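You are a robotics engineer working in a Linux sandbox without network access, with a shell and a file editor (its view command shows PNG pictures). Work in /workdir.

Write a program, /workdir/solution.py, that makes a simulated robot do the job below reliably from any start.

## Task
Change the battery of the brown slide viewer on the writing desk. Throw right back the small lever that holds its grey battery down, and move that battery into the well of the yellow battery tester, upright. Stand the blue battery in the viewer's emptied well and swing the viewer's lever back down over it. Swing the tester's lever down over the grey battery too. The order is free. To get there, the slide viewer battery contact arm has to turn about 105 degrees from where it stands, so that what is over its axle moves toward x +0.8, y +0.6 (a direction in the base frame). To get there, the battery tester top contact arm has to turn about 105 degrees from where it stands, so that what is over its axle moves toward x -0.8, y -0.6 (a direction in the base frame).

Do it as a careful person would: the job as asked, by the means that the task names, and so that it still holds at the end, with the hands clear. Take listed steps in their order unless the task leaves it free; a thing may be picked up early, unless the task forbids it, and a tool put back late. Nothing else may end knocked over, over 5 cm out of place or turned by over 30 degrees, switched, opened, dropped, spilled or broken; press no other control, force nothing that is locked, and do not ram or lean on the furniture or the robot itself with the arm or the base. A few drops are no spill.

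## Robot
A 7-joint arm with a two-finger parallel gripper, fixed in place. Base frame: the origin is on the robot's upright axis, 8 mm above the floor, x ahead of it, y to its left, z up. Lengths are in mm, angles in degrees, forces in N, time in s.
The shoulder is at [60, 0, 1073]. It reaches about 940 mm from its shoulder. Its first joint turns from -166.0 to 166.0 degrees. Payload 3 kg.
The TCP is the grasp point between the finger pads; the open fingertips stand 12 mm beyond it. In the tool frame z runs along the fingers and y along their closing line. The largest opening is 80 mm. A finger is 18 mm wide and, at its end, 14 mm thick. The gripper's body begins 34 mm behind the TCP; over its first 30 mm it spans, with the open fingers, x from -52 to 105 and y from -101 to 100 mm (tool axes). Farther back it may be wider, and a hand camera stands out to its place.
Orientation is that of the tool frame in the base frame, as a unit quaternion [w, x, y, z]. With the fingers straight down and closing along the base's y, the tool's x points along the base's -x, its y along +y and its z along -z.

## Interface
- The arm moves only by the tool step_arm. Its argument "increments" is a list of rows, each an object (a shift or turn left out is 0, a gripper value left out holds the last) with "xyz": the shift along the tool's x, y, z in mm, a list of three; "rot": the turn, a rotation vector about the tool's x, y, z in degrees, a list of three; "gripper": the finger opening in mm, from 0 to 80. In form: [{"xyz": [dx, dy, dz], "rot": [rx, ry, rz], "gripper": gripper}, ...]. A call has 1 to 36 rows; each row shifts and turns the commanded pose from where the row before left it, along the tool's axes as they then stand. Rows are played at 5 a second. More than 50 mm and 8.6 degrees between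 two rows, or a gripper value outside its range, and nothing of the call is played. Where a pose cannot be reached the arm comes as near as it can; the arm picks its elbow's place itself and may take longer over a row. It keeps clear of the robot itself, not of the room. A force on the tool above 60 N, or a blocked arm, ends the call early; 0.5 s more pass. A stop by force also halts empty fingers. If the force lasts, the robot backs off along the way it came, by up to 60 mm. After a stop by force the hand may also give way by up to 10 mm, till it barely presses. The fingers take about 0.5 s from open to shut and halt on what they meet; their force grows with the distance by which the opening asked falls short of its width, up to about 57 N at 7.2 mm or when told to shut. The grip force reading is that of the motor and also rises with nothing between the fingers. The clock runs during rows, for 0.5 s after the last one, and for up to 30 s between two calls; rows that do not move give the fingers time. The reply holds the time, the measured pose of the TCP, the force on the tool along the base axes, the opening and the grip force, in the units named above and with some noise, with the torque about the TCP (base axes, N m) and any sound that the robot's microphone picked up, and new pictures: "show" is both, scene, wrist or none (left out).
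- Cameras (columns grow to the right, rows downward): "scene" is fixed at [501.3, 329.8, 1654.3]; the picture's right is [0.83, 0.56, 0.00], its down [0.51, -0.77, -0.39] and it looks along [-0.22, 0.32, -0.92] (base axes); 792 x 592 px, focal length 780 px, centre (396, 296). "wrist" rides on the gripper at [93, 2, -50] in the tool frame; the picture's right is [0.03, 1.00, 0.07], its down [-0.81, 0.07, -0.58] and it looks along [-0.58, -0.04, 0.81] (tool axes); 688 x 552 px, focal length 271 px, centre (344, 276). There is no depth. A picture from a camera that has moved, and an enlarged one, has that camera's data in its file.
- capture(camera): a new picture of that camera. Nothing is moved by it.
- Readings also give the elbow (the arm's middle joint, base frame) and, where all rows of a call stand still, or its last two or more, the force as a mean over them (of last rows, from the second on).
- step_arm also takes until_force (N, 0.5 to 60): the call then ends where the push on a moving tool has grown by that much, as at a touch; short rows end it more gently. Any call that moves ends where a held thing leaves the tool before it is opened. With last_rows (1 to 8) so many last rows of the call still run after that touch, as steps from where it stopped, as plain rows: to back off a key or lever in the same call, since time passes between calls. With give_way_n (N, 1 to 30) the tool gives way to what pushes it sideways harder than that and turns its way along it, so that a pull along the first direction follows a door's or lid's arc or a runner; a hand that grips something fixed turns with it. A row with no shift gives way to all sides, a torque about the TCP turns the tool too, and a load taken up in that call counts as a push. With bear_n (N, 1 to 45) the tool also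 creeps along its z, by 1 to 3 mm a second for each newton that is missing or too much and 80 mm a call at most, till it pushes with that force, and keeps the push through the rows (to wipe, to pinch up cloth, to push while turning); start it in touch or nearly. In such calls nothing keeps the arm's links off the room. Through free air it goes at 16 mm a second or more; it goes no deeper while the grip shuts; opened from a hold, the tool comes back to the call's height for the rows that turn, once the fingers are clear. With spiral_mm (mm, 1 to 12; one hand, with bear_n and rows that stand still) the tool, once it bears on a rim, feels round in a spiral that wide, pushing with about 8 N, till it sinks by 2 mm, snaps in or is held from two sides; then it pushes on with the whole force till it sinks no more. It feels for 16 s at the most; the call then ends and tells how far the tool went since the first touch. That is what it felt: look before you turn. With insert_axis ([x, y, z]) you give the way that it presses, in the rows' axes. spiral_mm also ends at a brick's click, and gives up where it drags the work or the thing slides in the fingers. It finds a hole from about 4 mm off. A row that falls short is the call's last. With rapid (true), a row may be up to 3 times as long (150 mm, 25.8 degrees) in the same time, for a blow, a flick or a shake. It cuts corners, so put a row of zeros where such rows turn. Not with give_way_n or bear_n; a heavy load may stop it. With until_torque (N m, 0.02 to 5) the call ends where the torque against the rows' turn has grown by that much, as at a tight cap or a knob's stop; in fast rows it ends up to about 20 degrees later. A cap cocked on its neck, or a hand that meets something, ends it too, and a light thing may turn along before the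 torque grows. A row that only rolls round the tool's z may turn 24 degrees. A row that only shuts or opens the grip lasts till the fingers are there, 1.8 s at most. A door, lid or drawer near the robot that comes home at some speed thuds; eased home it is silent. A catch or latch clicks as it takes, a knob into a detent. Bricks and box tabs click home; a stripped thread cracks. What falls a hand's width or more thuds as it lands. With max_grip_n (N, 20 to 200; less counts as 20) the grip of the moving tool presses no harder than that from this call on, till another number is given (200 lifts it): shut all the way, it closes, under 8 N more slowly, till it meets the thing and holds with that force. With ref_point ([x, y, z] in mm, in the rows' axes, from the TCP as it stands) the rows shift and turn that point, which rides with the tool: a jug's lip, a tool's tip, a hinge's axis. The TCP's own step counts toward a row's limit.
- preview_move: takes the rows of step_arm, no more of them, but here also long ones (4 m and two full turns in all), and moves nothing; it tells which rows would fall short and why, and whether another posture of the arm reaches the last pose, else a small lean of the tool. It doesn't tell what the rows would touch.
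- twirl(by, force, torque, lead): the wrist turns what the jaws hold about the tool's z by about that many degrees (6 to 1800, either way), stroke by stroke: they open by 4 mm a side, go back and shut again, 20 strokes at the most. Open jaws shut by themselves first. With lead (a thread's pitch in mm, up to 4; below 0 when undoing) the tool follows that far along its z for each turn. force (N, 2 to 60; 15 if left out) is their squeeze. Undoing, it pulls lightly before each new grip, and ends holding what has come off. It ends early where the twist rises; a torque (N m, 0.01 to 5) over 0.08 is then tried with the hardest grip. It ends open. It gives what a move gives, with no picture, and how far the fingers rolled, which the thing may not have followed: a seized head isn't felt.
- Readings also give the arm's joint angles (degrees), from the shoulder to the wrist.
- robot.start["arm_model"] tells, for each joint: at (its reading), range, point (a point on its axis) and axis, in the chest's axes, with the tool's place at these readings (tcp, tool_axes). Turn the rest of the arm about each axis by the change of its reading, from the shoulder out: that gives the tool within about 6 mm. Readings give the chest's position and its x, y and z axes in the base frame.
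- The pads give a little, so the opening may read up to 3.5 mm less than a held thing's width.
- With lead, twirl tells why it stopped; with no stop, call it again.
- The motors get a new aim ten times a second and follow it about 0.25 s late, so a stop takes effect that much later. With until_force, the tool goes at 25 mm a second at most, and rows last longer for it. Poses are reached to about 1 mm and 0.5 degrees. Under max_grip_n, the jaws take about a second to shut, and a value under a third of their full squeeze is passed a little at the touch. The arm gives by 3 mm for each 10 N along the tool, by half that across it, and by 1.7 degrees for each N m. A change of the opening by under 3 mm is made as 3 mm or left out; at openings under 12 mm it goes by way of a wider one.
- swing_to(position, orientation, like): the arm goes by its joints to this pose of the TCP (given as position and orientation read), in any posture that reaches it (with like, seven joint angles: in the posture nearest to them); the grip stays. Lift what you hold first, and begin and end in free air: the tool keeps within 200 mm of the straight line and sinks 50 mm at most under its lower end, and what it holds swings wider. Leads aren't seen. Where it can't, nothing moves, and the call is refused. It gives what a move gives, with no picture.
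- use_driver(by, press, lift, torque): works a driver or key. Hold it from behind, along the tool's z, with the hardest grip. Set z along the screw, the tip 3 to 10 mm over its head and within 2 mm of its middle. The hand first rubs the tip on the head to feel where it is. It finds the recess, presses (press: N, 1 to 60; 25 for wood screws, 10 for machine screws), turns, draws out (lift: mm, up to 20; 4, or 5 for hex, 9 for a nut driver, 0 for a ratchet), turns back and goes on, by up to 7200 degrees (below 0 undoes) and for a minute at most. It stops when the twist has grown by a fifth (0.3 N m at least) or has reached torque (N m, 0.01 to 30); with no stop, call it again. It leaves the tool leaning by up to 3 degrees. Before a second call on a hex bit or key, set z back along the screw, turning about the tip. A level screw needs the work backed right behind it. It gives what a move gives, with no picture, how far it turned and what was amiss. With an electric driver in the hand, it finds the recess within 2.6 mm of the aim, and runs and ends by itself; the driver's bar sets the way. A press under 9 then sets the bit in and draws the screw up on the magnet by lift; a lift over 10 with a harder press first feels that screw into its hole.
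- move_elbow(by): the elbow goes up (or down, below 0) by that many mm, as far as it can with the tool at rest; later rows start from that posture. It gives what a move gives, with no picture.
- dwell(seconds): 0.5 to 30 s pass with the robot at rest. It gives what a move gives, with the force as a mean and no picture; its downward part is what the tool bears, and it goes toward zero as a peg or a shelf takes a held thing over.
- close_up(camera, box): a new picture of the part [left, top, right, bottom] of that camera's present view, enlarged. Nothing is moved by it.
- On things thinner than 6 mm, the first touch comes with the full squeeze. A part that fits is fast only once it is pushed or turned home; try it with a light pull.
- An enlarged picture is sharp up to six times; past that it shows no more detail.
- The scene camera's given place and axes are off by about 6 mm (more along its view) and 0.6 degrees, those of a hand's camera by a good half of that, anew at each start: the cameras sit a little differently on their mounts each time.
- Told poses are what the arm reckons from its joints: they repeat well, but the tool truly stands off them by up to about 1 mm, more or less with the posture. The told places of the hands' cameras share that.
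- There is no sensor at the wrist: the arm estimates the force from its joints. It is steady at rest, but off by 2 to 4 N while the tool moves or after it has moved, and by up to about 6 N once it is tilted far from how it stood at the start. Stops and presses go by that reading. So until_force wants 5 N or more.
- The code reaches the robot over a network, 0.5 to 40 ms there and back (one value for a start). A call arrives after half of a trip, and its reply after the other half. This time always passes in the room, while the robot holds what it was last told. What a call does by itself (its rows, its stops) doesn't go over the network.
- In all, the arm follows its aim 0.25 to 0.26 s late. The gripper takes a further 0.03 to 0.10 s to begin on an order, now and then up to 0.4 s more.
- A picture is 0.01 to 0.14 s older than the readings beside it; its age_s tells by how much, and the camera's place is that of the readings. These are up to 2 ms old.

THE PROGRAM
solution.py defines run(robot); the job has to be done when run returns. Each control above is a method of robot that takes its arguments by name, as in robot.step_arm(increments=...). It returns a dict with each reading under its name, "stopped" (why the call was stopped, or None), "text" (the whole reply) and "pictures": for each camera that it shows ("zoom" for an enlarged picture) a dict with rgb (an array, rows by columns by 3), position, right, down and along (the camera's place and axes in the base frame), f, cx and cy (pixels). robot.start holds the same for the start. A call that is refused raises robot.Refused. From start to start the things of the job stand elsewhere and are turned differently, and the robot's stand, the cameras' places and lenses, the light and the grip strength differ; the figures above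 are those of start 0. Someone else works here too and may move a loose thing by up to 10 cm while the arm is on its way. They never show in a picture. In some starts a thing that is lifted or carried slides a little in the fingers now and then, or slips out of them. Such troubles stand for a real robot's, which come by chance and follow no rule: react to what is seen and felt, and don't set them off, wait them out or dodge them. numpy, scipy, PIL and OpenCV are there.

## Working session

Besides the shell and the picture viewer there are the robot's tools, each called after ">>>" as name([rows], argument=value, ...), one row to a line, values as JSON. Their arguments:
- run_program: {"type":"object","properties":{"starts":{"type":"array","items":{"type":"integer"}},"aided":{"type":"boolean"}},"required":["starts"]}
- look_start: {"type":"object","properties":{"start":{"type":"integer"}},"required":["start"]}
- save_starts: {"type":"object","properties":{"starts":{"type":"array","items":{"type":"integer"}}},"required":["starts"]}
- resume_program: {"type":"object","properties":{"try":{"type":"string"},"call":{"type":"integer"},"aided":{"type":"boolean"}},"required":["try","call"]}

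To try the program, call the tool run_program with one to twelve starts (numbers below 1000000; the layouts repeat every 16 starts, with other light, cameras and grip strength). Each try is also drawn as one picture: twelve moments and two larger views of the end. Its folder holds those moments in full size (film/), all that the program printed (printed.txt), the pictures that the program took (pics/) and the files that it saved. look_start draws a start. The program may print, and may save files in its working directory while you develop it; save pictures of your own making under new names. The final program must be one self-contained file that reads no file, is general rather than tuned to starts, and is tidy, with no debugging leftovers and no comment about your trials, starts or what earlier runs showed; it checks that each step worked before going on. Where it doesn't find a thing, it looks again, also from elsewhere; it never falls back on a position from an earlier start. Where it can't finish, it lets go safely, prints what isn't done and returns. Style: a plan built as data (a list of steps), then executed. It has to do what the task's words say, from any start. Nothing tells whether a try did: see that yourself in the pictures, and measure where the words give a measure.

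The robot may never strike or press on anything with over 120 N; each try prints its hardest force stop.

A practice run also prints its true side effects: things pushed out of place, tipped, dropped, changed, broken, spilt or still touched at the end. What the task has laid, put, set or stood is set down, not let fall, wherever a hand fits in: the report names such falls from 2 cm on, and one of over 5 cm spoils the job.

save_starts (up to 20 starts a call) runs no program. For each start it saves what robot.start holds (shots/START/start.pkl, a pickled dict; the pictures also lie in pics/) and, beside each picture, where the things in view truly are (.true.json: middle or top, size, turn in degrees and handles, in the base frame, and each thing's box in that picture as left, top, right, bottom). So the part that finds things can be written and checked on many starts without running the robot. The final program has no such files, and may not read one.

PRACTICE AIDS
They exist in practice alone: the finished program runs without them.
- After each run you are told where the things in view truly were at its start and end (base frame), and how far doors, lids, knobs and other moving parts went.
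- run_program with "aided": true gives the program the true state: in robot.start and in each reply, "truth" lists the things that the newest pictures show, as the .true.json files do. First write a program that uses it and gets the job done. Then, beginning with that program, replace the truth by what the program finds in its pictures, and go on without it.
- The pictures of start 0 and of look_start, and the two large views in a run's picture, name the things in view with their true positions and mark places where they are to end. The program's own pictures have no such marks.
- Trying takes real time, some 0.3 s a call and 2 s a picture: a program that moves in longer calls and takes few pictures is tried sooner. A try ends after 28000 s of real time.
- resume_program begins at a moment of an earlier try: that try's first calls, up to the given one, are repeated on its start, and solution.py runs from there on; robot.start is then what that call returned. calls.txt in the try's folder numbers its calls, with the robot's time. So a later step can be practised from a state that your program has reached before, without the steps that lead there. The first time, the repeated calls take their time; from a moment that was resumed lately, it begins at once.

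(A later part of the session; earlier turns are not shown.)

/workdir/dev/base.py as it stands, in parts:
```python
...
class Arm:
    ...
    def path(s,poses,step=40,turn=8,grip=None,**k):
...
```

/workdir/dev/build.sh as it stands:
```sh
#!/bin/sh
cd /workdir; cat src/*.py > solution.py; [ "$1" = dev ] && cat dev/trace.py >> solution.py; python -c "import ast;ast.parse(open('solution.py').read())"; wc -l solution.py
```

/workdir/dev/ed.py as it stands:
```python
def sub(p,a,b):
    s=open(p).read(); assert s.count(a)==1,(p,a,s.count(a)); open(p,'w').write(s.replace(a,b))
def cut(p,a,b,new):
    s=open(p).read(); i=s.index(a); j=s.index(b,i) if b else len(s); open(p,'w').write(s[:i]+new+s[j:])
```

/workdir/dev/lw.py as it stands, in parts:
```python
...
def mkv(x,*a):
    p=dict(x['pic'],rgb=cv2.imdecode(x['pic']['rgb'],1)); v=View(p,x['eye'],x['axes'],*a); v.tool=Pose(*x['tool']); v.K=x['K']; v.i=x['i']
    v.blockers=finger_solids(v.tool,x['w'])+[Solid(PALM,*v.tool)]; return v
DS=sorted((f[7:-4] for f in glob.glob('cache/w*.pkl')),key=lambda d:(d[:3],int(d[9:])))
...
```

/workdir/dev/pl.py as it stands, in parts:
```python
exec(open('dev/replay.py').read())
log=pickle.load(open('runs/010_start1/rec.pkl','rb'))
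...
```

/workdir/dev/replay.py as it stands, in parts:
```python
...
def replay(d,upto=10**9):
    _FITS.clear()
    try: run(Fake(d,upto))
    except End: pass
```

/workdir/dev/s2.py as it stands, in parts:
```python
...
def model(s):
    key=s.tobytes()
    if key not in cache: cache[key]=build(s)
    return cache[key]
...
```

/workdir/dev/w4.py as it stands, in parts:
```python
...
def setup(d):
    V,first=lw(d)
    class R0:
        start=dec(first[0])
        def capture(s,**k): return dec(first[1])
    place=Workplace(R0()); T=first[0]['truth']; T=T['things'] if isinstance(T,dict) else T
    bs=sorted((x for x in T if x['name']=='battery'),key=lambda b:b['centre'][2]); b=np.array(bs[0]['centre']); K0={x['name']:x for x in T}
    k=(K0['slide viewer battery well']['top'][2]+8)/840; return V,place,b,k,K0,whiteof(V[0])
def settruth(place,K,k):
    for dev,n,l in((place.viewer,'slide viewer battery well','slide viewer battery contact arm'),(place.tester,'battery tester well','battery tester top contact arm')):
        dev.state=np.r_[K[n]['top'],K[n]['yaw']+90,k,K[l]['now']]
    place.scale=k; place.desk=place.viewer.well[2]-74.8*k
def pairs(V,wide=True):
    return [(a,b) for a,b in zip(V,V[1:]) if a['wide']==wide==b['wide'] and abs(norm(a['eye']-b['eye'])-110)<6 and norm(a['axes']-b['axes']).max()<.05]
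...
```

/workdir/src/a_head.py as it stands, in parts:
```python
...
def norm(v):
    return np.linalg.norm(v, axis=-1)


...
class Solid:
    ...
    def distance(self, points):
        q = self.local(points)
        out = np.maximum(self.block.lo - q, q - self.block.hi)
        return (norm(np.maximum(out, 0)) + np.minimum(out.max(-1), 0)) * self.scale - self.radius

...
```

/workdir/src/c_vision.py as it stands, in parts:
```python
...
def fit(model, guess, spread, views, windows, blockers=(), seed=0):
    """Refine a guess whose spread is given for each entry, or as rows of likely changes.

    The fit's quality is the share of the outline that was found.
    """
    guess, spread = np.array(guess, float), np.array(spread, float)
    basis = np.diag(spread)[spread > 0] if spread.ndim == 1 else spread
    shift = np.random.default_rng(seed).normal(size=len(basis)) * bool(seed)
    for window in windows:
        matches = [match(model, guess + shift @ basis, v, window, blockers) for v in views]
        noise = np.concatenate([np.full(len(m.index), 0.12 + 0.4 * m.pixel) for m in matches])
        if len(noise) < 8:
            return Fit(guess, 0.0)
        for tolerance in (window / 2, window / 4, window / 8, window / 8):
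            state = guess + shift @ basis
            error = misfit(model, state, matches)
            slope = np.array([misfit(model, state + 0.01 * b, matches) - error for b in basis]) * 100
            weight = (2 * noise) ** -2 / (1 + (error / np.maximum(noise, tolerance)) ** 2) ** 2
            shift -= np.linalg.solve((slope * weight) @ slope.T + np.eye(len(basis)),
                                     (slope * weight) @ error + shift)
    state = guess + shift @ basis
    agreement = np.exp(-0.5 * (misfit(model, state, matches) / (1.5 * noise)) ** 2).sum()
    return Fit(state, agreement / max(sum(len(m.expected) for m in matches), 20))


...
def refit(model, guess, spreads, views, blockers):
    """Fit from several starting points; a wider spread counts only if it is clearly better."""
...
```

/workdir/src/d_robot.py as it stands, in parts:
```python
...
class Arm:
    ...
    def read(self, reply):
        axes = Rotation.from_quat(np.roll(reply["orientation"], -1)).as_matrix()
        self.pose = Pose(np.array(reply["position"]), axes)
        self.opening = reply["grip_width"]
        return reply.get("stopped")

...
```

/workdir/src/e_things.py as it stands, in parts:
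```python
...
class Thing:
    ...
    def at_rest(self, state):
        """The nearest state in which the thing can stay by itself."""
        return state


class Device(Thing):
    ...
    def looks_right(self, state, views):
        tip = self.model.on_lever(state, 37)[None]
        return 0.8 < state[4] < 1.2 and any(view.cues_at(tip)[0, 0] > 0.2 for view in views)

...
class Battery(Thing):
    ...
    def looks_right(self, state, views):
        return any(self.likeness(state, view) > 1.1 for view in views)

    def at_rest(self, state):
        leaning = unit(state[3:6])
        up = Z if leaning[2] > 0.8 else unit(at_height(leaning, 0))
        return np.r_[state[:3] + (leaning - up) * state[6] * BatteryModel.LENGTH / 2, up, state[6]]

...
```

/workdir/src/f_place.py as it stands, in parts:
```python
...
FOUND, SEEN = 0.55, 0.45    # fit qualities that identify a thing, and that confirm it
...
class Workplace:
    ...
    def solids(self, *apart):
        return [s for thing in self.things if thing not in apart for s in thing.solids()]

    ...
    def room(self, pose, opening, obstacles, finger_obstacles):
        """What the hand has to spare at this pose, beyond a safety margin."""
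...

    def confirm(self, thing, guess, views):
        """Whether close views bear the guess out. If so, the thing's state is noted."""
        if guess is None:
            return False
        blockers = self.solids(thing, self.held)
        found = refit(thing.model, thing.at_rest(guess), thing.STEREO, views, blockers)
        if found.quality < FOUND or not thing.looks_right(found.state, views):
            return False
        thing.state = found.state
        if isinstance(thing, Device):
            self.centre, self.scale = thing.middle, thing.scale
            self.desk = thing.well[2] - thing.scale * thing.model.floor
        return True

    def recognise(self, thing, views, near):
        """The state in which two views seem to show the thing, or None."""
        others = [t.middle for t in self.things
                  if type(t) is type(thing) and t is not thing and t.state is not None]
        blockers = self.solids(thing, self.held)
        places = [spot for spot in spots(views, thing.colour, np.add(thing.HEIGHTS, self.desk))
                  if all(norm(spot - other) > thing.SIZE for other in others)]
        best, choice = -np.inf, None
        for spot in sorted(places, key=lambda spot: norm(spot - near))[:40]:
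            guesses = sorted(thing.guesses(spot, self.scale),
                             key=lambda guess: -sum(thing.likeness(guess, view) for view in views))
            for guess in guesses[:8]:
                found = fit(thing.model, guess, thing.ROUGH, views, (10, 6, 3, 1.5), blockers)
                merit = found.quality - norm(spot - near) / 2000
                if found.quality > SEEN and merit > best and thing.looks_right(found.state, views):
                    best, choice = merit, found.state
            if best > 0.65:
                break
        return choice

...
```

View /workdir/view/a.png

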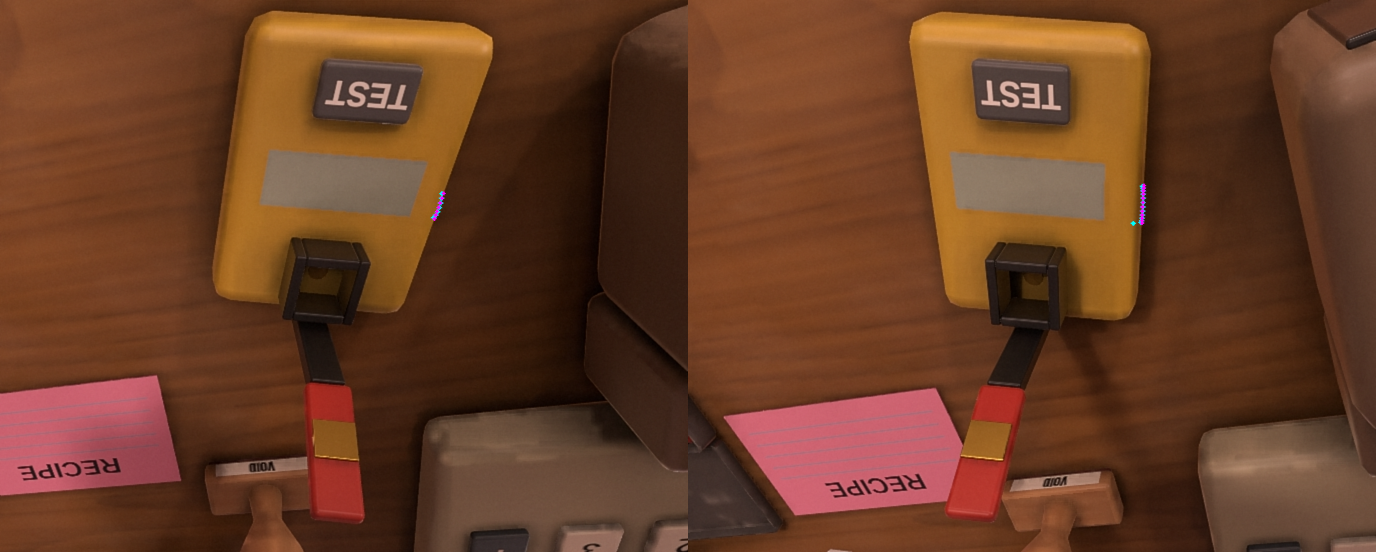

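```bash
cd /workdir && python - <<'EOF'
import sys; sys.path.insert(0,'/workdir/dev')
from ed import *
sub('src/c_vision.py','for m in matches), 20))','for m in matches), 20 * len(views)))')
cut('src/f_place.py','    def confirm(self','        thing.state = found.state\n        if isinstance','''    def credible(self, thing, state, views):
        """Whether the colours suit this state, and it leaves other things their room."""
        top = thing.model.place(state)[0].mean(0)
        return (all(solid.distance(top) > 2 for solid in self.solids(thing, self.held))
                and thing.looks_right(state, views))

    def confirm(self, thing, guess, views):
        """Whether close views bear the guess out. If so, the thing's state is noted."""
        if guess is None:
            return False
        blockers = self.solids(thing, self.held)
        found = refit(thing.model, thing.at_rest(guess), thing.STEREO, views, blockers)
        if found.quality < FOUND or not self.credible(thing, found.state, views):
            return False
''')
sub('src/f_place.py','''        best, choice = -np.inf, None
        for spot in sorted(places''','''        best, choice = 0.42, None
        for spot in sorted(places''')
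sub('src/f_place.py','if found.quality > SEEN and merit > best and thing.looks_right(found.state, views):','if merit > best and self.credible(thing, found.state, views):')
sub('src/f_place.py','''        top = thing.model.place(state)[0].mean(0)
        return (all(solid.distance(top)''','''        middle = thing.model.place(state)[0].mean(0)
        return (all(solid.distance(middle)''')
EOF
cat >> dev/w4.py <<'EOF'
if sys.argv[1]=='dev':
  for d in DS[int(sys.argv[2])::2]:
    V,place,b,k,K0,w=setup(d); out=[]; c0=place.centre.copy()
    for a,c in pairs(V)[:2]:
        K=dict(K0,**a['K']); views=[mkv(a,w),mkv(c,w)]
        for n in ('tester','viewer'):
            settruth(place,K,k); dev=getattr(place,n); tr=dev.state.copy(); dev.first_angle=tr[5]; dev.state=None
            if n=='tester' and a['i']<30: place.viewer.state=None
            near=c0 if n=='tester' else place.tester.middle
            st=place.recognise(dev,views,near)
            out.append(n[0]+(':-' if st is None else ':e%.0f q%.2f d%.0f'%(norm(st[:3]-tr[:3]),fit(dev.model,st,dev.ROUGH,views,(1.5,),place.solids()).quality,norm(st[:3]-near))))
    print(d[4:],*out,flush=True)
EOF
(timeout 570 python dev/w4.py dev 1 > t.txt) & (timeout 570 python dev/w4.py dev 0 > v.txt); wait; cat t.txt; echo; cat v.txt
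```

```text
start2 t:e2 q0.72 d261 v:e5 q0.71 d143
start4 t:e2 q0.62 d134 v:e2 q0.65 d137
start6 t:e4 q0.62 d122 v:e3 q0.61 d150 t:e3 q0.58 d122 v:-
start8 t:e1 q0.65 d86 v:- t:e2 q0.64 d87 v:e2 q0.67 d151
start10 t:e1 q0.76 d201 v:e2 q0.78 d163
start12 t:e5 q0.68 d222 v:e2 q0.70 d123 t:e1 q0.69 d226 v:-
start17 t:e3 q0.58 d87 v:e2 q0.62 d152 t:e2 q0.60 d87 v:e2 q0.70 d149
start19 t:e2 q0.66 d147 v:e1 q0.67 d126 t:e2 q0.64 d147 v:e1 q0.78 d125
start21 t:e1 q0.71 d220 v:e5 q0.68 d131 t:e2 q0.66 d219 v:e1 q0.77 d130
start23 t:e2 q0.65 d134 v:e4 q0.65 d141 t:e2 q0.67 d134 v:-
start25 t:e2 q0.60 d84 v:e3 q0.64 d157 t:e2 q0.67 d83 v:e1 q0.78 d157
start27 t:e2 q0.78 d261 v:e2 q0.74 d145 t:- v:e3 q0.66 d144

start1 t:e6 q0.69 d201 v:e11 q0.73 d152 t:e7 q0.70 d199 v:e12 q0.72 d150
start3 t:e2 q0.72 d107 v:e3 q0.72 d124 t:e1 q0.71 d105 v:e2 q0.72 d125
start5 t:e2 q0.69 d244 v:e4 q0.77 d133 t:e5 q0.68 d246 v:e2 q0.72 d131
start7 t:e1 q0.65 d169 v:e3 q0.70 d144
start9 t:e3 q0.67 d119 v:e4 q0.66 d156 t:e2 q0.67 d120 v:-
start11 t:e3 q0.65 d218 v:e9 q0.65 d140
start16 t:e3 q0.57 d216 v:e4 q0.69 d136 t:- v:-
start18 t:e2 q0.58 d186 v:e5 q0.65 d140 t:e2 q0.59 d186 v:-
start20 t:e2 q0.68 d233 v:e2 q0.65 d138 t:e3 q0.69 d234 v:-
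start22 t:e2 q0.56 d110 v:e3 q0.62 d150 t:- v:-
start24 t:e1 q0.69 d225 v:e1 q0.69 d151 t:e1 q0.68 d225 v:e1 q0.71 d152
start26 t:e2 q0.68 d305 v:e2 q0.66 d163 t:- v:-
```

```bash
cd /workdir && python - <<'EOF'
import sys; sys.path.insert(0,'/workdir/dev')
from ed import *
sub('src/f_place.py','best, choice = 0.42, None','best, choice = SEEN, None')
sub('src/f_place.py','found.quality - norm(spot - near) / 2000','found.quality - (norm(spot - near) / 1000) ** 2')
EOF
sh dev/build.sh dev; cp -r src src_014; cp dev/trace.py dev/trace_014.py
cat > dev/smoke.py <<'EOF'
exec(open('dev/replay.py').read())
replay('runs/'+sys.argv[1])
EOF
timeout 500 python dev/smoke.py 013_start16 | tail -30
```

```text
1432 solution.py
STEP measure where the hand camera sits call 1
    call 2 t 1.0 [132.1, 352.8, 1011.2] F [0.0, 0.0, 0.1] w 33.7 0.2 q4 157.0  []
    call 7 t 4.5 [132.1, 352.8, 1011.2] F [0.1, 0.0, 0.1] w 79.9 0.1 q4 157.0  []
diverged at 12 dwell step_arm
calls 12 pics 6 real 0 cpu 1 t 6.5
```

>>> run_program(starts=[17,18,27,33,49,28,29,30,31,32,34,35], aided=true)

```text
start 17: the program ran to its end; ended at 1414 s after 699 calls; force stops 0; side effects: none; picture: runs/014_start17/film.png
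truly, at the start (base frame, mm): slide viewer battery contact arm middle [400.0, 700.0, 828.0], turned to 2.3 degrees (shut 0.0, open 110.0); battery middle [401.0, 701.0, 800.0], turned -32.0 degrees; battery tester well top [491.0, 579.0, 733.0], turned -58.0 degrees; battery tester top contact arm middle [512.0, 593.0, 802.0], turned to 110.0 degrees (shut 0.0, open 110.0); battery middle [272.0, 721.0, 730.0], turned -60.0 degrees; slide viewer battery well top [401.0, 701.0, 777.0], turned -32.0 degrees; slide viewer light button middle [329.0, 655.0, 812.0], slid to -0.0 (shut 0.0, open 3.0)
truly, at the end (base frame, mm): slide viewer battery contact arm middle [415.0, 721.0, 846.0], turned to 110.0 degrees (shut 0.0, open 110.0); battery middle [491.0, 578.0, 757.0], turned -76.0 degrees; battery tester well top [491.0, 579.0, 733.0], turned -58.0 degrees; battery tester top contact arm middle [512.0, 593.0, 802.0], turned to 110.0 degrees (shut 0.0, open 110.0); battery middle [272.0, 721.0, 730.0], turned -60.0 degrees; slide viewer battery well top [401.0, 699.0, 777.0], turned -32.0 degrees; slide viewer light button middle [329.0, 654.0, 812.0], slid to -0.0 (shut 0.0, open 3.0)
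truly, parts that move: slide viewer battery contact arm turns from 0 (shut) to 110 (open) degrees: 2.3 at the start, 2.1 to 110 on the way, 110 at the end; battery tester top contact arm turns from 0 (shut) to 110 (open) degrees: 110 at the start, 110 to 110 on the way, 110 at the end; slide viewer light button slides from 0 (shut) to 3 (open) mm: -0 at the start, -0 to -0 on the way, -0 at the end; battery tester test button slides from 0 (shut) to 3 (open) mm: -0 at the start, -0 to -0 on the way, -0 at the end; adding machine zero button slides from 0 (shut) to 3 (open) mm: -0 at the start, -0 to -0 on the way, -0 at the end; adding machine plus button slides from 0 (shut) to 3 (open) mm: -0 at the start, -0 to -0 on the way, -0 at the end; adding machine three button slides from 0 (shut) to 3 (open) mm: -0 at the start, -0 to -0 on the way, -0 at the end; adding machine minus button slides from 0 (shut) to 3 (open) mm: -0 at the start, -0 to -0 on the way, -0 at the end

start 18: the program ran to its end; ended at 919 s after 413 calls; force stops 0; side effects: none; picture: runs/014_start18/film.png
truly, at the start (base frame, mm): slide viewer battery contact arm middle [452.0, 620.0, 852.0], turned to 1.7 degrees (shut 0.0, open 110.0); battery middle [453.0, 621.0, 823.0], turned -42.0 degrees; battery tester well top [499.0, 486.0, 754.0], turned -64.0 degrees; battery tester top contact arm middle [523.0, 498.0, 825.0], turned to 110.0 degrees (shut 0.0, open 110.0); battery middle [239.0, 718.0, 752.0], turned 69.0 degrees; slide viewer battery well top [453.0, 621.0, 799.0], turned -42.0 degrees; slide viewer light button middle [372.0, 587.0, 835.0], slid to -0.0 (shut 0.0, open 3.0); battery tester test button middle [443.0, 458.0, 756.0], slid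 to -0.0 (shut 0.0, open 3.0); slide viewer middle [391.0, 609.0, 788.0], turned -42.0 degrees; battery tester middle [473.0, 473.0, 765.0], turned -64.0 degrees
truly, at the end (base frame, mm): slide viewer battery contact arm middle [471.0, 640.0, 870.0], turned to 110.0 degrees (shut 0.0, open 110.0); battery middle [498.0, 486.0, 779.0], turned -82.0 degrees; battery tester well top [499.0, 486.0, 754.0], turned -64.0 degrees; battery tester top contact arm middle [523.0, 498.0, 825.0], turned to 110.0 degrees (shut 0.0, open 110.0); battery middle [239.0, 718.0, 752.0], turned 69.0 degrees; slide viewer battery well top [454.0, 620.0, 799.0], turned -42.0 degrees; slide viewer light button middle [373.0, 587.0, 835.0], slid to -0.0 (shut 0.0, open 3.0); battery tester test button middle [443.0, 458.0, 756.0], slid to -0.0 (shut 0.0, open 3.0); slide viewer middle [392.0, 609.0, 788.0], turned -42.0 degrees; battery tester middle [473.0, 473.0, 765.0], turned -64.0 degrees
truly, parts that move: slide viewer battery contact arm turns from 0 (shut) to 110 (open) degrees: 1.7 at the start, 1.5 to 110 on the way, 110 at the end; battery tester top contact arm turns from 0 (shut) to 110 (open) degrees: 110 at the start, 110 to 110 on the way, 110 at the end; slide viewer light button slides from 0 (shut) to 3 (open) mm: -0 at the start, -0 to -0 on the way, -0 at the end; battery tester test button slides from 0 (shut) to 3 (open) mm: -0 at the start, -0 to -0 on the way, -0 at the end; adding machine plus button slides from 0 (shut) to 3 (open) mm: -0 at the start, -0 to -0 on the way, -0 at the end; adding machine zero button slides from 0 (shut) to 3 (open) mm: -0 at the start, -0 to -0 on the way, -0 at the end; adding machine three button slides from 0 (shut) to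 3 (open) mm: -0 at the start, -0 to -0 on the way, -0 at the end; adding machine two button slides from 0 (shut) to 3 (open) mm: -0 at the start, -0 to -0 on the way, -0 at the end

start 27: the program ran to its end; ended at 904 s after 459 calls; force stops 0; side effects: none; picture: runs/014_start27/film.png
truly, at the start (base frame, mm): slide viewer battery contact arm middle [395.0, 611.0, 918.0], turned to 2.4 degrees (shut 0.0, open 110.0); battery middle [395.0, 612.0, 887.0], turned -36.0 degrees; battery tester well top [480.0, 497.0, 813.0], turned -34.0 degrees; television stand middle [-449.0, 1581.0, 309.0], turned -41.0 degrees; battery tester top contact arm middle [496.0, 521.0, 889.0], turned to 110.0 degrees (shut 0.0, open 110.0); battery middle [174.0, 614.0, 810.0], turned -36.0 degrees; slide viewer battery well top [396.0, 612.0, 862.0], turned -36.0 degrees
truly, at the end (base frame, mm): slide viewer battery contact arm middle [411.0, 634.0, 938.0], turned to 110.0 degrees (shut 0.0, open 110.0); battery middle [482.0, 498.0, 839.0], turned -16.0 degrees; battery tester well top [480.0, 498.0, 813.0], turned -34.0 degrees; television stand middle [-449.0, 1581.0, 309.0], turned -41.0 degrees; battery tester top contact arm middle [496.0, 521.0, 889.0], turned to 110.0 degrees (shut 0.0, open 110.0); battery middle [174.0, 614.0, 810.0], turned -36.0 degrees; slide viewer battery well top [395.0, 611.0, 862.0], turned -35.0 degrees
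truly, parts that move: slide viewer battery contact arm turns from 0 (shut) to 110 (open) degrees: 2.4 at the start, 2.3 to 110 on the way, 110 at the end; battery tester top contact arm turns from 0 (shut) to 110 (open) degrees: 110 at the start, 110 to 110 on the way, 110 at the end; slide viewer light button slides from 0 (shut) to 3 (open) mm: -0 at the start, -0 to -0 on the way, -0 at the end; battery tester test button slides from 0 (shut) to 3 (open) mm: -0 at the start, -0 to -0 on the way, -0 at the end; adding machine plus button slides from 0 (shut) to 3 (open) mm: -0 at the start, -0 to -0 on the way, -0 at the end; adding machine three button slides from 0 (shut) to 3 (open) mm: -0 at the start, -0 to -0 on the way, -0 at the end; adding machine zero button slides from 0 (shut) to 3 (open) mm: -0 at the start, -0 to -0 on the way, -0 at the end; adding machine two button slides from 0 (shut) to 3 (open) mm: -0 at the start, -0 to -0 on the way, -0 at the end

start 33: the program ran to its end; ended at 1526 s after 771 calls; force stops 0; side effects: none; picture: runs/014_start33/film.png
truly, at the start (base frame, mm): slide viewer battery contact arm middle [400.0, 700.0, 828.0], turned to 2.2 degrees (shut 0.0, open 110.0); battery middle [401.0, 701.0, 800.0], turned -32.0 degrees; battery tester well top [491.0, 579.0, 733.0], turned -58.0 degrees; battery tester top contact arm middle [512.0, 593.0, 802.0], turned to 110.0 degrees (shut 0.0, open 110.0); battery middle [272.0, 721.0, 730.0], turned -60.0 degrees; slide viewer battery well top [401.0, 701.0, 777.0], turned -32.0 degrees
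truly, at the end (base frame, mm): slide viewer battery contact arm middle [414.0, 722.0, 846.0], turned to 110.0 degrees (shut 0.0, open 110.0); battery middle [490.0, 578.0, 757.0], turned -70.0 degrees; battery tester well top [491.0, 579.0, 733.0], turned -58.0 degrees; battery tester top contact arm middle [512.0, 593.0, 802.0], turned to 110.0 degrees (shut 0.0, open 110.0); battery middle [272.0, 721.0, 730.0], turned -60.0 degrees; slide viewer battery well top [401.0, 700.0, 777.0], turned -32.0 degrees
truly, parts that move: slide viewer battery contact arm turns from 0 (shut) to 110 (open) degrees: 2.2 at the start, 1.8 to 110 on the way, 110 at the end; battery tester top contact arm turns from 0 (shut) to 110 (open) degrees: 110 at the start, 110 to 110 on the way, 110 at the end; battery tester test button slides from 0 (shut) to 3 (open) mm: -0 at the start, -0 to -0 on the way, -0 at the end; slide viewer light button slides from 0 (shut) to 3 (open) mm: -0 at the start, -0 to -0 on the way, -0 at the end; adding machine plus button slides from 0 (shut) to 3 (open) mm: -0 at the start, -0 to -0 on the way, -0 at the end; adding machine three button slides from 0 (shut) to 3 (open) mm: -0 at the start, -0 to -0 on the way, -0 at the end; adding machine minus button slides from 0 (shut) to 3 (open) mm: -0 at the start, -0 to -0 on the way, -0 at the end; adding machine zero button slides from 0 (shut) to 3 (open) mm: -0 at the start, -0 to -0 on the way, -0 at the end

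start 49: the program ran to its end; ended at 37 s after 44 calls; force stops 0; side effects: none; picture: runs/014_start49/film.png
truly, at the start (base frame, mm): slide viewer battery contact arm middle [400.0, 700.0, 828.0], turned to 2.4 degrees (shut 0.0, open 110.0); battery middle [401.0, 701.0, 800.0], turned -32.0 degrees; battery tester well top [491.0, 579.0, 733.0], turned -58.0 degrees; battery tester top contact arm middle [512.0, 593.0, 802.0], turned to 110.0 degrees (shut 0.0, open 110.0); battery middle [272.0, 721.0, 730.0], turned -60.0 degrees; slide viewer battery well top [401.0, 701.0, 777.0], turned -32.0 degrees; battery tester test button middle [438.0, 546.0, 735.0], slid to -0.0 (shut 0.0, open 3.0)
truly, at the end (base frame, mm): slide viewer battery contact arm middle [400.0, 700.0, 828.0], turned to 2.4 degrees (shut 0.0, open 110.0); battery middle [401.0, 701.0, 800.0], turned -32.0 degrees; battery tester well top [491.0, 579.0, 733.0], turned -58.0 degrees; television stand middle [-348.0, 1578.0, 276.0], turned -42.0 degrees; battery tester top contact arm middle [512.0, 593.0, 802.0], turned to 110.0 degrees (shut 0.0, open 110.0); battery middle [272.0, 721.0, 730.0], turned -60.0 degrees; slide viewer battery well top [401.0, 701.0, 777.0], turned -32.0 degrees; battery tester test button middle [438.0, 546.0, 735.0], slid to -0.0 (shut 0.0, open 3.0)
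truly, parts that move: slide viewer battery contact arm turns from 0 (shut) to 110 (open) degrees: 2.4 at the start, 2.4 to 2.4 on the way, 2.4 at the end; battery tester top contact arm turns from 0 (shut) to 110 (open) degrees: 110 at the start, 110 to 110 on the way, 110 at the end; battery tester test button slides from 0 (shut) to 3 (open) mm: -0 at the start, -0 to -0 on the way, -0 at the end; slide viewer light button slides from 0 (shut) to 3 (open) mm: -0 at the start, -0 to -0 on the way, -0 at the end; adding machine plus button slides from 0 (shut) to 3 (open) mm: -0 at the start, -0 to -0 on the way, -0 at the end; adding machine three button slides from 0 (shut) to 3 (open) mm: -0 at the start, -0 to -0 on the way, -0 at the end; adding machine minus button slides from 0 (shut) to 3 (open) mm: -0 at the start, -0 to -0 on the way, -0 at the end

start 28: the program ran to its end; ended at 1267 s after 664 calls; force stops 0; side effects: none; picture: runs/014_start28/film.png
truly, at the start (base frame, mm): slide viewer battery contact arm middle [465.0, 658.0, 838.0], turned to 2.2 degrees (shut 0.0, open 110.0); battery middle [466.0, 659.0, 810.0], turned -49.0 degrees; battery tester well top [540.0, 563.0, 742.0], turned -33.0 degrees; television stand middle [-249.0, 1598.0, 280.0], turned -44.0 degrees; battery tester top contact arm middle [555.0, 584.0, 811.0], turned to 110.0 degrees (shut 0.0, open 110.0); battery middle [263.0, 680.0, 739.0], turned -148.0 degrees; slide viewer battery well top [466.0, 659.0, 786.0], turned -49.0 degrees; slide viewer light button middle [383.0, 636.0, 821.0], slid to -0.0 (shut 0.0, open 3.0); battery tester test button middle [506.0, 510.0, 743.0], slid to -0.0 (shut 0.0, open 3.0); slide viewer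 middle [405.0, 655.0, 775.0], turned -49.0 degrees; battery tester middle [524.0, 538.0, 752.0], turned -33.0 degrees; adding machine zero button middle [480.0, 755.0, 755.0], slid to -0.0 (shut 0.0, open 3.0); rubber stamp middle [645.0, 613.0, 752.0], turned -44.0 degrees; adding machine plus button middle [587.0, 702.0, 755.0], slid to -0.0 (shut 0.0, open 3.0); adding machine three button middle [560.0, 729.0, 755.0], slid to -0.0 (shut 0.0, open 3.0)
truly, at the end (base frame, mm): slide viewer battery contact arm middle [489.0, 676.0, 856.0], turned to 110.0 degrees (shut 0.0, open 110.0); battery middle [539.0, 562.0, 765.0], turned -41.0 degrees; battery tester well top [540.0, 563.0, 742.0], turned -33.0 degrees; television stand middle [-249.0, 1598.0, 280.0], turned -44.0 degrees; battery tester top contact arm middle [555.0, 585.0, 811.0], turned to 110.0 degrees (shut 0.0, open 110.0); battery middle [263.0, 680.0, 739.0], turned -148.0 degrees; slide viewer battery well top [469.0, 659.0, 786.0], turned -49.0 degrees; slide viewer light button middle [386.0, 636.0, 821.0], slid to -0.0 (shut 0.0, open 3.0); battery tester test button middle [506.0, 510.0, 743.0], slid to -0.0 (shut 0.0, open 3.0); slide viewer middle [408.0, 655.0, 775.0], turned -49.0 degrees; battery tester middle [524.0, 538.0, 752.0], turned -33.0 degrees; adding machine zero button middle [480.0, 755.0, 755.0], slid to -0.0 (shut 0.0, open 3.0); rubber stamp middle [645.0, 613.0, 752.0], turned -44.0 degrees; adding machine plus button middle [587.0, 702.0, 755.0], slid to -0.0 (shut 0.0, open 3.0); adding machine three button middle [560.0, 729.0, 755.0], slid to -0.0 (shut 0.0, open 3.0)
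truly, parts that move: slide viewer battery contact arm turns from 0 (shut) to 110 (open) degrees: 2.2 at the start, 1.6 to 110 on the way, 110 at the end; battery tester top contact arm turns from 0 (shut) to 110 (open) degrees: 110 at the start, 110 to 110 on the way, 110 at the end; slide viewer light button slides from 0 (shut) to 3 (open) mm: -0 at the start, -0 to -0 on the way, -0 at the end; battery tester test button slides from 0 (shut) to 3 (open) mm: -0 at the start, -0 to -0 on the way, -0 at the end; adding machine zero button slides from 0 (shut) to 3 (open) mm: -0 at the start, -0 to -0 on the way, -0 at the end; adding machine plus button slides from 0 (shut) to 3 (open) mm: -0 at the start, -0 to -0 on the way, -0 at the end; adding machine three button slides from 0 (shut) to 3 (open) mm: -0 at the start, -0 to -0 on the way, -0 at the end; writing desk pencil drawer slides from 0 (shut) to 272 (open) mm: 0 at the start, 0 to 0 on the way, 0 at the end

start 29: the program ran to its end; ended at 935 s after 446 calls; force stops 0; side effects: none; picture: runs/014_start29/film.png
truly, at the start (base frame, mm): slide viewer battery contact arm middle [442.0, 570.0, 818.0], turned to 1.7 degrees (shut 0.0, open 110.0); battery middle [443.0, 570.0, 791.0], turned -50.0 degrees; battery tester well top [515.0, 449.0, 724.0], turned -66.0 degrees; television stand middle [-195.0, 1548.0, 270.0], turned -49.0 degrees; battery tester top contact arm middle [538.0, 460.0, 792.0], turned to 110.0 degrees (shut 0.0, open 110.0); battery middle [235.0, 593.0, 721.0], turned 114.0 degrees; slide viewer battery well top [443.0, 570.0, 767.0], turned -50.0 degrees; slide viewer light button middle [361.0, 550.0, 802.0], slid to -0.0 (shut 0.0, open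 3.0)
truly, at the end (base frame, mm): slide viewer battery contact arm middle [465.0, 588.0, 836.0], turned to 110.0 degrees (shut 0.0, open 110.0); battery middle [513.0, 448.0, 747.0], turned -66.0 degrees; battery tester well top [515.0, 449.0, 724.0], turned -66.0 degrees; television stand middle [-195.0, 1548.0, 270.0], turned -49.0 degrees; battery tester top contact arm middle [538.0, 460.0, 792.0], turned to 110.0 degrees (shut 0.0, open 110.0); battery middle [235.0, 593.0, 721.0], turned 114.0 degrees; slide viewer battery well top [446.0, 571.0, 767.0], turned -49.0 degrees; slide viewer light button middle [364.0, 549.0, 802.0], slid to -0.0 (shut 0.0, open 3.0); slide viewer middle [385.0, 568.0, 756.0], turned -49.0 degrees; battery tester test button middle [459.0, 424.0, 726.0], slid to -0.0 (shut 0.0, open 3.0); battery tester middle [489.0, 438.0, 734.0], turned -66.0 degrees; adding machine zero button middle [455.0, 665.0, 737.0], slid to -0.0 (shut 0.0, open 3.0); adding machine plus button middle [556.0, 605.0, 737.0], slid to -0.0 (shut 0.0, open 3.0); adding machine three button middle [531.0, 633.0, 737.0], slid to -0.0 (shut 0.0, open 3.0); adding machine two button middle [507.0, 661.0, 737.0], slid to -0.0 (shut 0.0, open 3.0); adding machine one button middle [483.0, 689.0, 737.0], slid to -0.0 (shut 0.0, open 3.0)
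truly, parts that move: slide viewer battery contact arm turns from 0 (shut) to 110 (open) degrees: 1.7 at the start, 1.4 to 110 on the way, 110 at the end; battery tester top contact arm turns from 0 (shut) to 110 (open) degrees: 110 at the start, 110 to 110 on the way, 110 at the end; slide viewer light button slides from 0 (shut) to 3 (open) mm: -0 at the start, -0 to -0 on the way, -0 at the end; battery tester test button slides from 0 (shut) to 3 (open) mm: -0 at the start, -0 to -0 on the way, -0 at the end; adding machine zero button slides from 0 (shut) to 3 (open) mm: -0 at the start, -0 to -0 on the way, -0 at the end; adding machine three button slides from 0 (shut) to 3 (open) mm: -0 at the start, -0 to -0 on the way, -0 at the end; adding machine two button slides from 0 (shut) to 3 (open) mm: -0 at the start, -0 to -0 on the way, -0 at the end; adding machine plus button slides from 0 (shut) to 3 (open) mm: -0 at the start, -0 to -0 on the way, -0 at the end

start 30: the program ran to its end; ended at 557 s after 333 calls; force stops 0; side effects: none; picture: runs/014_start30/film.png
truly, at the start (base frame, mm): slide viewer battery contact arm middle [352.0, 653.0, 930.0], turned to 2.3 degrees (shut 0.0, open 110.0); battery middle [353.0, 654.0, 899.0], turned -49.0 degrees; battery tester well top [449.0, 519.0, 823.0], turned -41.0 degrees; television stand middle [-493.0, 1632.0, 315.0], turned -41.0 degrees; battery tester top contact arm middle [468.0, 541.0, 900.0], turned to 110.0 degrees (shut 0.0, open 110.0); battery middle [160.0, 787.0, 821.0], turned 168.0 degrees; slide viewer battery well top [353.0, 654.0, 872.0], turned -49.0 degrees
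truly, at the end (base frame, mm): slide viewer battery contact arm middle [372.0, 673.0, 949.0], turned to 110.0 degrees (shut 0.0, open 110.0); battery middle [450.0, 520.0, 850.0], turned -41.0 degrees; battery tester well top [449.0, 519.0, 823.0], turned -41.0 degrees; television stand middle [-493.0, 1632.0, 315.0], turned -41.0 degrees; battery tester top contact arm middle [468.0, 541.0, 900.0], turned to 110.0 degrees (shut 0.0, open 110.0); battery middle [160.0, 787.0, 821.0], turned 168.0 degrees; slide viewer battery well top [350.0, 654.0, 872.0], turned -49.0 degrees
truly, parts that move: slide viewer battery contact arm turns from 0 (shut) to 110 (open) degrees: 2.3 at the start, 2 to 110 on the way, 110 at the end; battery tester top contact arm turns from 0 (shut) to 110 (open) degrees: 110 at the start, 110 to 110 on the way, 110 at the end; slide viewer light button slides from 0 (shut) to 3 (open) mm: -0 at the start, -0 to -0 on the way, -0 at the end; battery tester test button slides from 0 (shut) to 3 (open) mm: -0 at the start, -0 to -0 on the way, -0 at the end; adding machine zero button slides from 0 (shut) to 3 (open) mm: -0 at the start, -0 to -0 on the way, -0 at the end; adding machine one button slides from 0 (shut) to 3 (open) mm: -0 at the start, -0 to -0 on the way, -0 at the end; adding machine two button slides from 0 (shut) to 3 (open) mm: -0 at the start, -0 to -0 on the way, -0 at the end; adding machine plus button slides from 0 (shut) to 3 (open) mm: -0 at the start, -0 to -0 on the way, -0 at the end

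start 31: the program ran to its end; ended at 1370 s after 713 calls; force stops 0; side effects: none; picture: runs/014_start31/film.png
truly, at the start (base frame, mm): slide viewer battery contact arm middle [505.0, 554.0, 908.0], turned to 2.3 degrees (shut 0.0, open 110.0); battery middle [506.0, 555.0, 877.0], turned -57.0 degrees; battery tester well top [587.0, 426.0, 803.0], turned -62.0 degrees; battery tester top contact arm middle [612.0, 439.0, 879.0], turned to 110.0 degrees (shut 0.0, open 110.0); battery middle [341.0, 707.0, 800.0], turned 168.0 degrees; slide viewer battery well top [506.0, 555.0, 851.0], turned -57.0 degrees; slide viewer light button middle [414.0, 544.0, 889.0], slid to -0.0 (shut 0.0, open 3.0); battery tester test button middle [527.0, 394.0, 805.0], slid to -0.0 (shut 0.0, open 3.0); slide viewer middle [440.0, 561.0, 839.0], turned -57.0 degrees; battery tester middle [559.0, 411.0, 815.0], turned -62.0 degrees
truly, at the end (base frame, mm): slide viewer battery contact arm middle [533.0, 572.0, 927.0], turned to 110.0 degrees (shut 0.0, open 110.0); battery middle [587.0, 425.0, 829.0], turned -62.0 degrees; battery tester well top [587.0, 426.0, 803.0], turned -62.0 degrees; battery tester top contact arm middle [612.0, 439.0, 879.0], turned to 110.0 degrees (shut 0.0, open 110.0); battery middle [341.0, 707.0, 800.0], turned 168.0 degrees; slide viewer battery well top [509.0, 557.0, 851.0], turned -58.0 degrees; slide viewer light button middle [416.0, 547.0, 889.0], slid to -0.0 (shut 0.0, open 3.0); battery tester test button middle [527.0, 394.0, 805.0], slid to -0.0 (shut 0.0, open 3.0); slide viewer middle [442.0, 563.0, 839.0], turned -58.0 degrees; battery tester middle [559.0, 411.0, 815.0], turned -62.0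 degrees
truly, parts that move: slide viewer battery contact arm turns from 0 (shut) to 110 (open) degrees: 2.3 at the start, 1.8 to 110 on the way, 110 at the end; battery tester top contact arm turns from 0 (shut) to 110 (open) degrees: 110 at the start, 110 to 110 on the way, 110 at the end; slide viewer light button slides from 0 (shut) to 3 (open) mm: -0 at the start, -0 to -0 on the way, -0 at the end; battery tester test button slides from 0 (shut) to 3 (open) mm: -0 at the start, -0 to -0 on the way, -0 at the end; adding machine plus button slides from 0 (shut) to 3 (open) mm: -0 at the start, -0 to -0 on the way, -0 at the end; adding machine zero button slides from 0 (shut) to 3 (open) mm: -0 at the start, -0 to -0 on the way, -0 at the end; adding machine three button slides from 0 (shut) to 3 (open) mm: -0 at the start, -0 to -0 on the way, -0 at the end; adding machine two button slides from 0 (shut) to 3 (open) mm: -0 at the start, -0 to -0 on the way, -0 at the end

start 32: the program ran to its end; ended at 1234 s after 727 calls; force stops 0; side effects: none; picture: runs/014_start32/film.png
truly, at the start (base frame, mm): slide viewer battery contact arm middle [472.0, 648.0, 846.0], turned to 2.4 degrees (shut 0.0, open 110.0); battery middle [473.0, 649.0, 817.0], turned -55.0 degrees; battery tester well top [549.0, 535.0, 748.0], turned -53.0 degrees; television stand middle [-191.0, 1646.0, 280.0], turned -48.0 degrees; battery tester top contact arm middle [571.0, 551.0, 819.0], turned to 110.0 degrees (shut 0.0, open 110.0); battery middle [225.0, 739.0, 745.0], turned -47.0 degrees; slide viewer battery well top [473.0, 649.0, 793.0], turned -55.0 degrees; battery tester test button middle [499.0, 497.0, 750.0], slid to -0.0 (shut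 0.0, open 3.0)
truly, at the end (base frame, mm): slide viewer battery contact arm middle [498.0, 664.0, 864.0], turned to 110.0 degrees (shut 0.0, open 110.0); battery middle [549.0, 536.0, 772.0], turned -53.0 degrees; battery tester well top [549.0, 535.0, 748.0], turned -53.0 degrees; television stand middle [-191.0, 1646.0, 280.0], turned -48.0 degrees; battery tester top contact arm middle [571.0, 551.0, 819.0], turned to 110.0 degrees (shut 0.0, open 110.0); battery middle [225.0, 739.0, 745.0], turned -47.0 degrees; slide viewer battery well top [476.0, 649.0, 793.0], turned -55.0 degrees; battery tester test button middle [499.0, 497.0, 750.0], slid to -0.0 (shut 0.0, open 3.0)
truly, parts that move: slide viewer battery contact arm turns from 0 (shut) to 110 (open) degrees: 2.4 at the start, 1.8 to 110 on the way, 110 at the end; battery tester top contact arm turns from 0 (shut) to 110 (open) degrees: 110 at the start, 110 to 110 on the way, 110 at the end; battery tester test button slides from 0 (shut) to 3 (open) mm: -0 at the start, -0 to -0 on the way, -0 at the end; slide viewer light button slides from 0 (shut) to 3 (open) mm: -0 at the start, -0 to -0 on the way, -0 at the end; adding machine zero button slides from 0 (shut) to 3 (open) mm: -0 at the start, -0 to -0 on the way, -0 at the end; adding machine plus button slides from 0 (shut) to 3 (open) mm: -0 at the start, -0 to -0 on the way, -0 at the end; adding machine three button slides from 0 (shut) to 3 (open) mm: -0 at the start, -0 to -0 on the way, -0 at the end; adding machine two button slides from 0 (shut) to 3 (open) mm: -0 at the start, -0 to -0 on the way, -0 at the end

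start 34: the program ran to its end; ended at 1593 s after 718 calls; force stops 0; side effects: none; picture: runs/014_start34/film.png
truly, at the start (base frame, mm): slide viewer battery contact arm middle [452.0, 620.0, 852.0], turned to 2.2 degrees (shut 0.0, open 110.0); battery middle [453.0, 621.0, 823.0], turned -42.0 degrees; battery tester well top [499.0, 486.0, 754.0], turned -64.0 degrees; battery tester top contact arm middle [523.0, 498.0, 825.0], turned to 110.0 degrees (shut 0.0, open 110.0); battery middle [239.0, 718.0, 752.0], turned 69.0 degrees; slide viewer battery well top [453.0, 621.0, 799.0], turned -42.0 degrees; slide viewer light button middle [372.0, 587.0, 835.0], slid to -0.0 (shut 0.0, open 3.0); slide viewer middle [391.0, 609.0, 788.0], turned -42.0 degrees; battery tester test button middle [443.0, 458.0, 756.0], slid to -0.0 (shut 0.0, open 3.0); battery tester middle [473.0, 473.0, 765.0], turned -64.0 degrees
truly, at the end (base frame, mm): slide viewer battery contact arm middle [472.0, 640.0, 870.0], turned to 110.0 degrees (shut 0.0, open 110.0); battery middle [497.0, 486.0, 779.0], turned -82.0 degrees; battery tester well top [499.0, 486.0, 754.0], turned -64.0 degrees; battery tester top contact arm middle [523.0, 498.0, 825.0], turned to 110.0 degrees (shut 0.0, open 110.0); battery middle [239.0, 718.0, 752.0], turned 69.0 degrees; slide viewer battery well top [455.0, 620.0, 799.0], turned -42.0 degrees; slide viewer light button middle [374.0, 587.0, 835.0], slid to -0.0 (shut 0.0, open 3.0); slide viewer middle [393.0, 609.0, 788.0], turned -42.0 degrees; battery tester test button middle [443.0, 458.0, 756.0], slid to -0.0 (shut 0.0, open 3.0); battery tester middle [473.0, 473.0, 765.0], turned -64.0 degrees
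truly, parts that move: slide viewer battery contact arm turns from 0 (shut) to 110 (open) degrees: 2.2 at the start, 1.9 to 110 on the way, 110 at the end; battery tester top contact arm turns from 0 (shut) to 110 (open) degrees: 110 at the start, 110 to 110 on the way, 110 at the end; slide viewer light button slides from 0 (shut) to 3 (open) mm: -0 at the start, -0 to -0 on the way, -0 at the end; battery tester test button slides from 0 (shut) to 3 (open) mm: -0 at the start, -0 to -0 on the way, -0 at the end; adding machine plus button slides from 0 (shut) to 3 (open) mm: -0 at the start, -0 to -0 on the way, -0 at the end; adding machine three button slides from 0 (shut) to 3 (open) mm: -0 at the start, -0 to -0 on the way, -0 at the end; adding machine zero button slides from 0 (shut) to 3 (open) mm: -0 at the start, -0 to -0 on the way, -0 at the end; adding machine two button slides from 0 (shut) to 3 (open) mm: -0 at the start, -0 to -0 on the way, -0 at the end

start 35: the program ran to its end; ended at 1194 s after 706 calls; force stops 0; side effects: none; picture: runs/014_start35/film.png
truly, at the start (base frame, mm): slide viewer battery contact arm middle [355.0, 622.0, 822.0], turned to 2.2 degrees (shut 0.0, open 110.0); battery middle [355.0, 623.0, 794.0], turned -46.0 degrees; battery tester well top [423.0, 518.0, 727.0], turned -26.0 degrees; television stand middle [-391.0, 1518.0, 271.0], turned -42.0 degrees; battery tester top contact arm middle [434.0, 542.0, 795.0], turned to 110.0 degrees (shut 0.0, open 110.0); battery middle [200.0, 697.0, 724.0], turned -170.0 degrees; slide viewer battery well top [356.0, 623.0, 771.0], turned -46.0 degrees; battery tester test button middle [396.0, 463.0, 728.0], slid to -0.0 (shut 0.0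, open 3.0); battery tester middle [410.0, 492.0, 737.0], turned -26.0 degrees; ink pad middle [662.0, 391.0, 708.0], turned -42.0 degrees; index card middle [587.0, 490.0, 702.0], turned -42.0 degrees; slide viewer light button middle [275.0, 596.0, 805.0], slid to -0.0 (shut 0.0, open 3.0); expired library card middle [737.0, 307.0, 701.0], turned -42.0 degrees; rubber stamp middle [536.0, 586.0, 737.0], turned -42.0 degrees
truly, at the end (base frame, mm): slide viewer battery contact arm middle [377.0, 640.0, 839.0], turned to 110.0 degrees (shut 0.0, open 110.0); battery middle [423.0, 519.0, 750.0], turned -39.0 degrees; battery tester well top [423.0, 518.0, 727.0], turned -26.0 degrees; television stand middle [-391.0, 1518.0, 271.0], turned -42.0 degrees; battery tester top contact arm middle [434.0, 542.0, 795.0], turned to 110.0 degrees (shut 0.0, open 110.0); battery middle [200.0, 697.0, 724.0], turned -170.0 degrees; slide viewer battery well top [358.0, 622.0, 771.0], turned -46.0 degrees; battery tester test button middle [396.0, 463.0, 728.0], slid to -0.0 (shut 0.0, open 3.0); battery tester middle [410.0, 492.0, 737.0], turned -26.0 degrees; ink pad middle [662.0, 391.0, 708.0], turned -42.0 degrees; index card middle [587.0, 490.0, 702.0], turned -42.0 degrees; slide viewer light button middle [277.0, 596.0, 805.0], slid to -0.0 (shut 0.0, open 3.0); expired library card middle [737.0, 307.0, 701.0], turned -42.0 degrees; rubber stamp middle [536.0, 586.0, 737.0], turned -42.0 degrees
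truly, parts that move: slide viewer battery contact arm turns from 0 (shut) to 110 (open) degrees: 2.2 at the start, 2.2 to 110 on the way, 110 at the end; battery tester top contact arm turns from 0 (shut) to 110 (open) degrees: 110 at the start, 110 to 110 on the way, 110 at the end; battery tester test button slides from 0 (shut) to 3 (open) mm: -0 at the start, -0 to -0 on the way, -0 at the end; slide viewer light button slides from 0 (shut) to 3 (open) mm: -0 at the start, -0 to -0 on the way, -0 at the end; adding machine zero button slides from 0 (shut) to 3 (open) mm: -0 at the start, -0 to -0 on the way, -0 at the end; writing desk pencil drawer slides from 0 (shut) to 269 (open) mm: 0 at the start, 0 to 0 on the way, 0 at the end; adding machine plus button slides from 0 (shut) to 3 (open) mm: -0 at the start, -0 to -0 on the way, -0 at the end; adding machine three button slides from 0 (shut) to 3 (open) mm: -0 at the start, -0 to -0 on the way, -0 at the end
```

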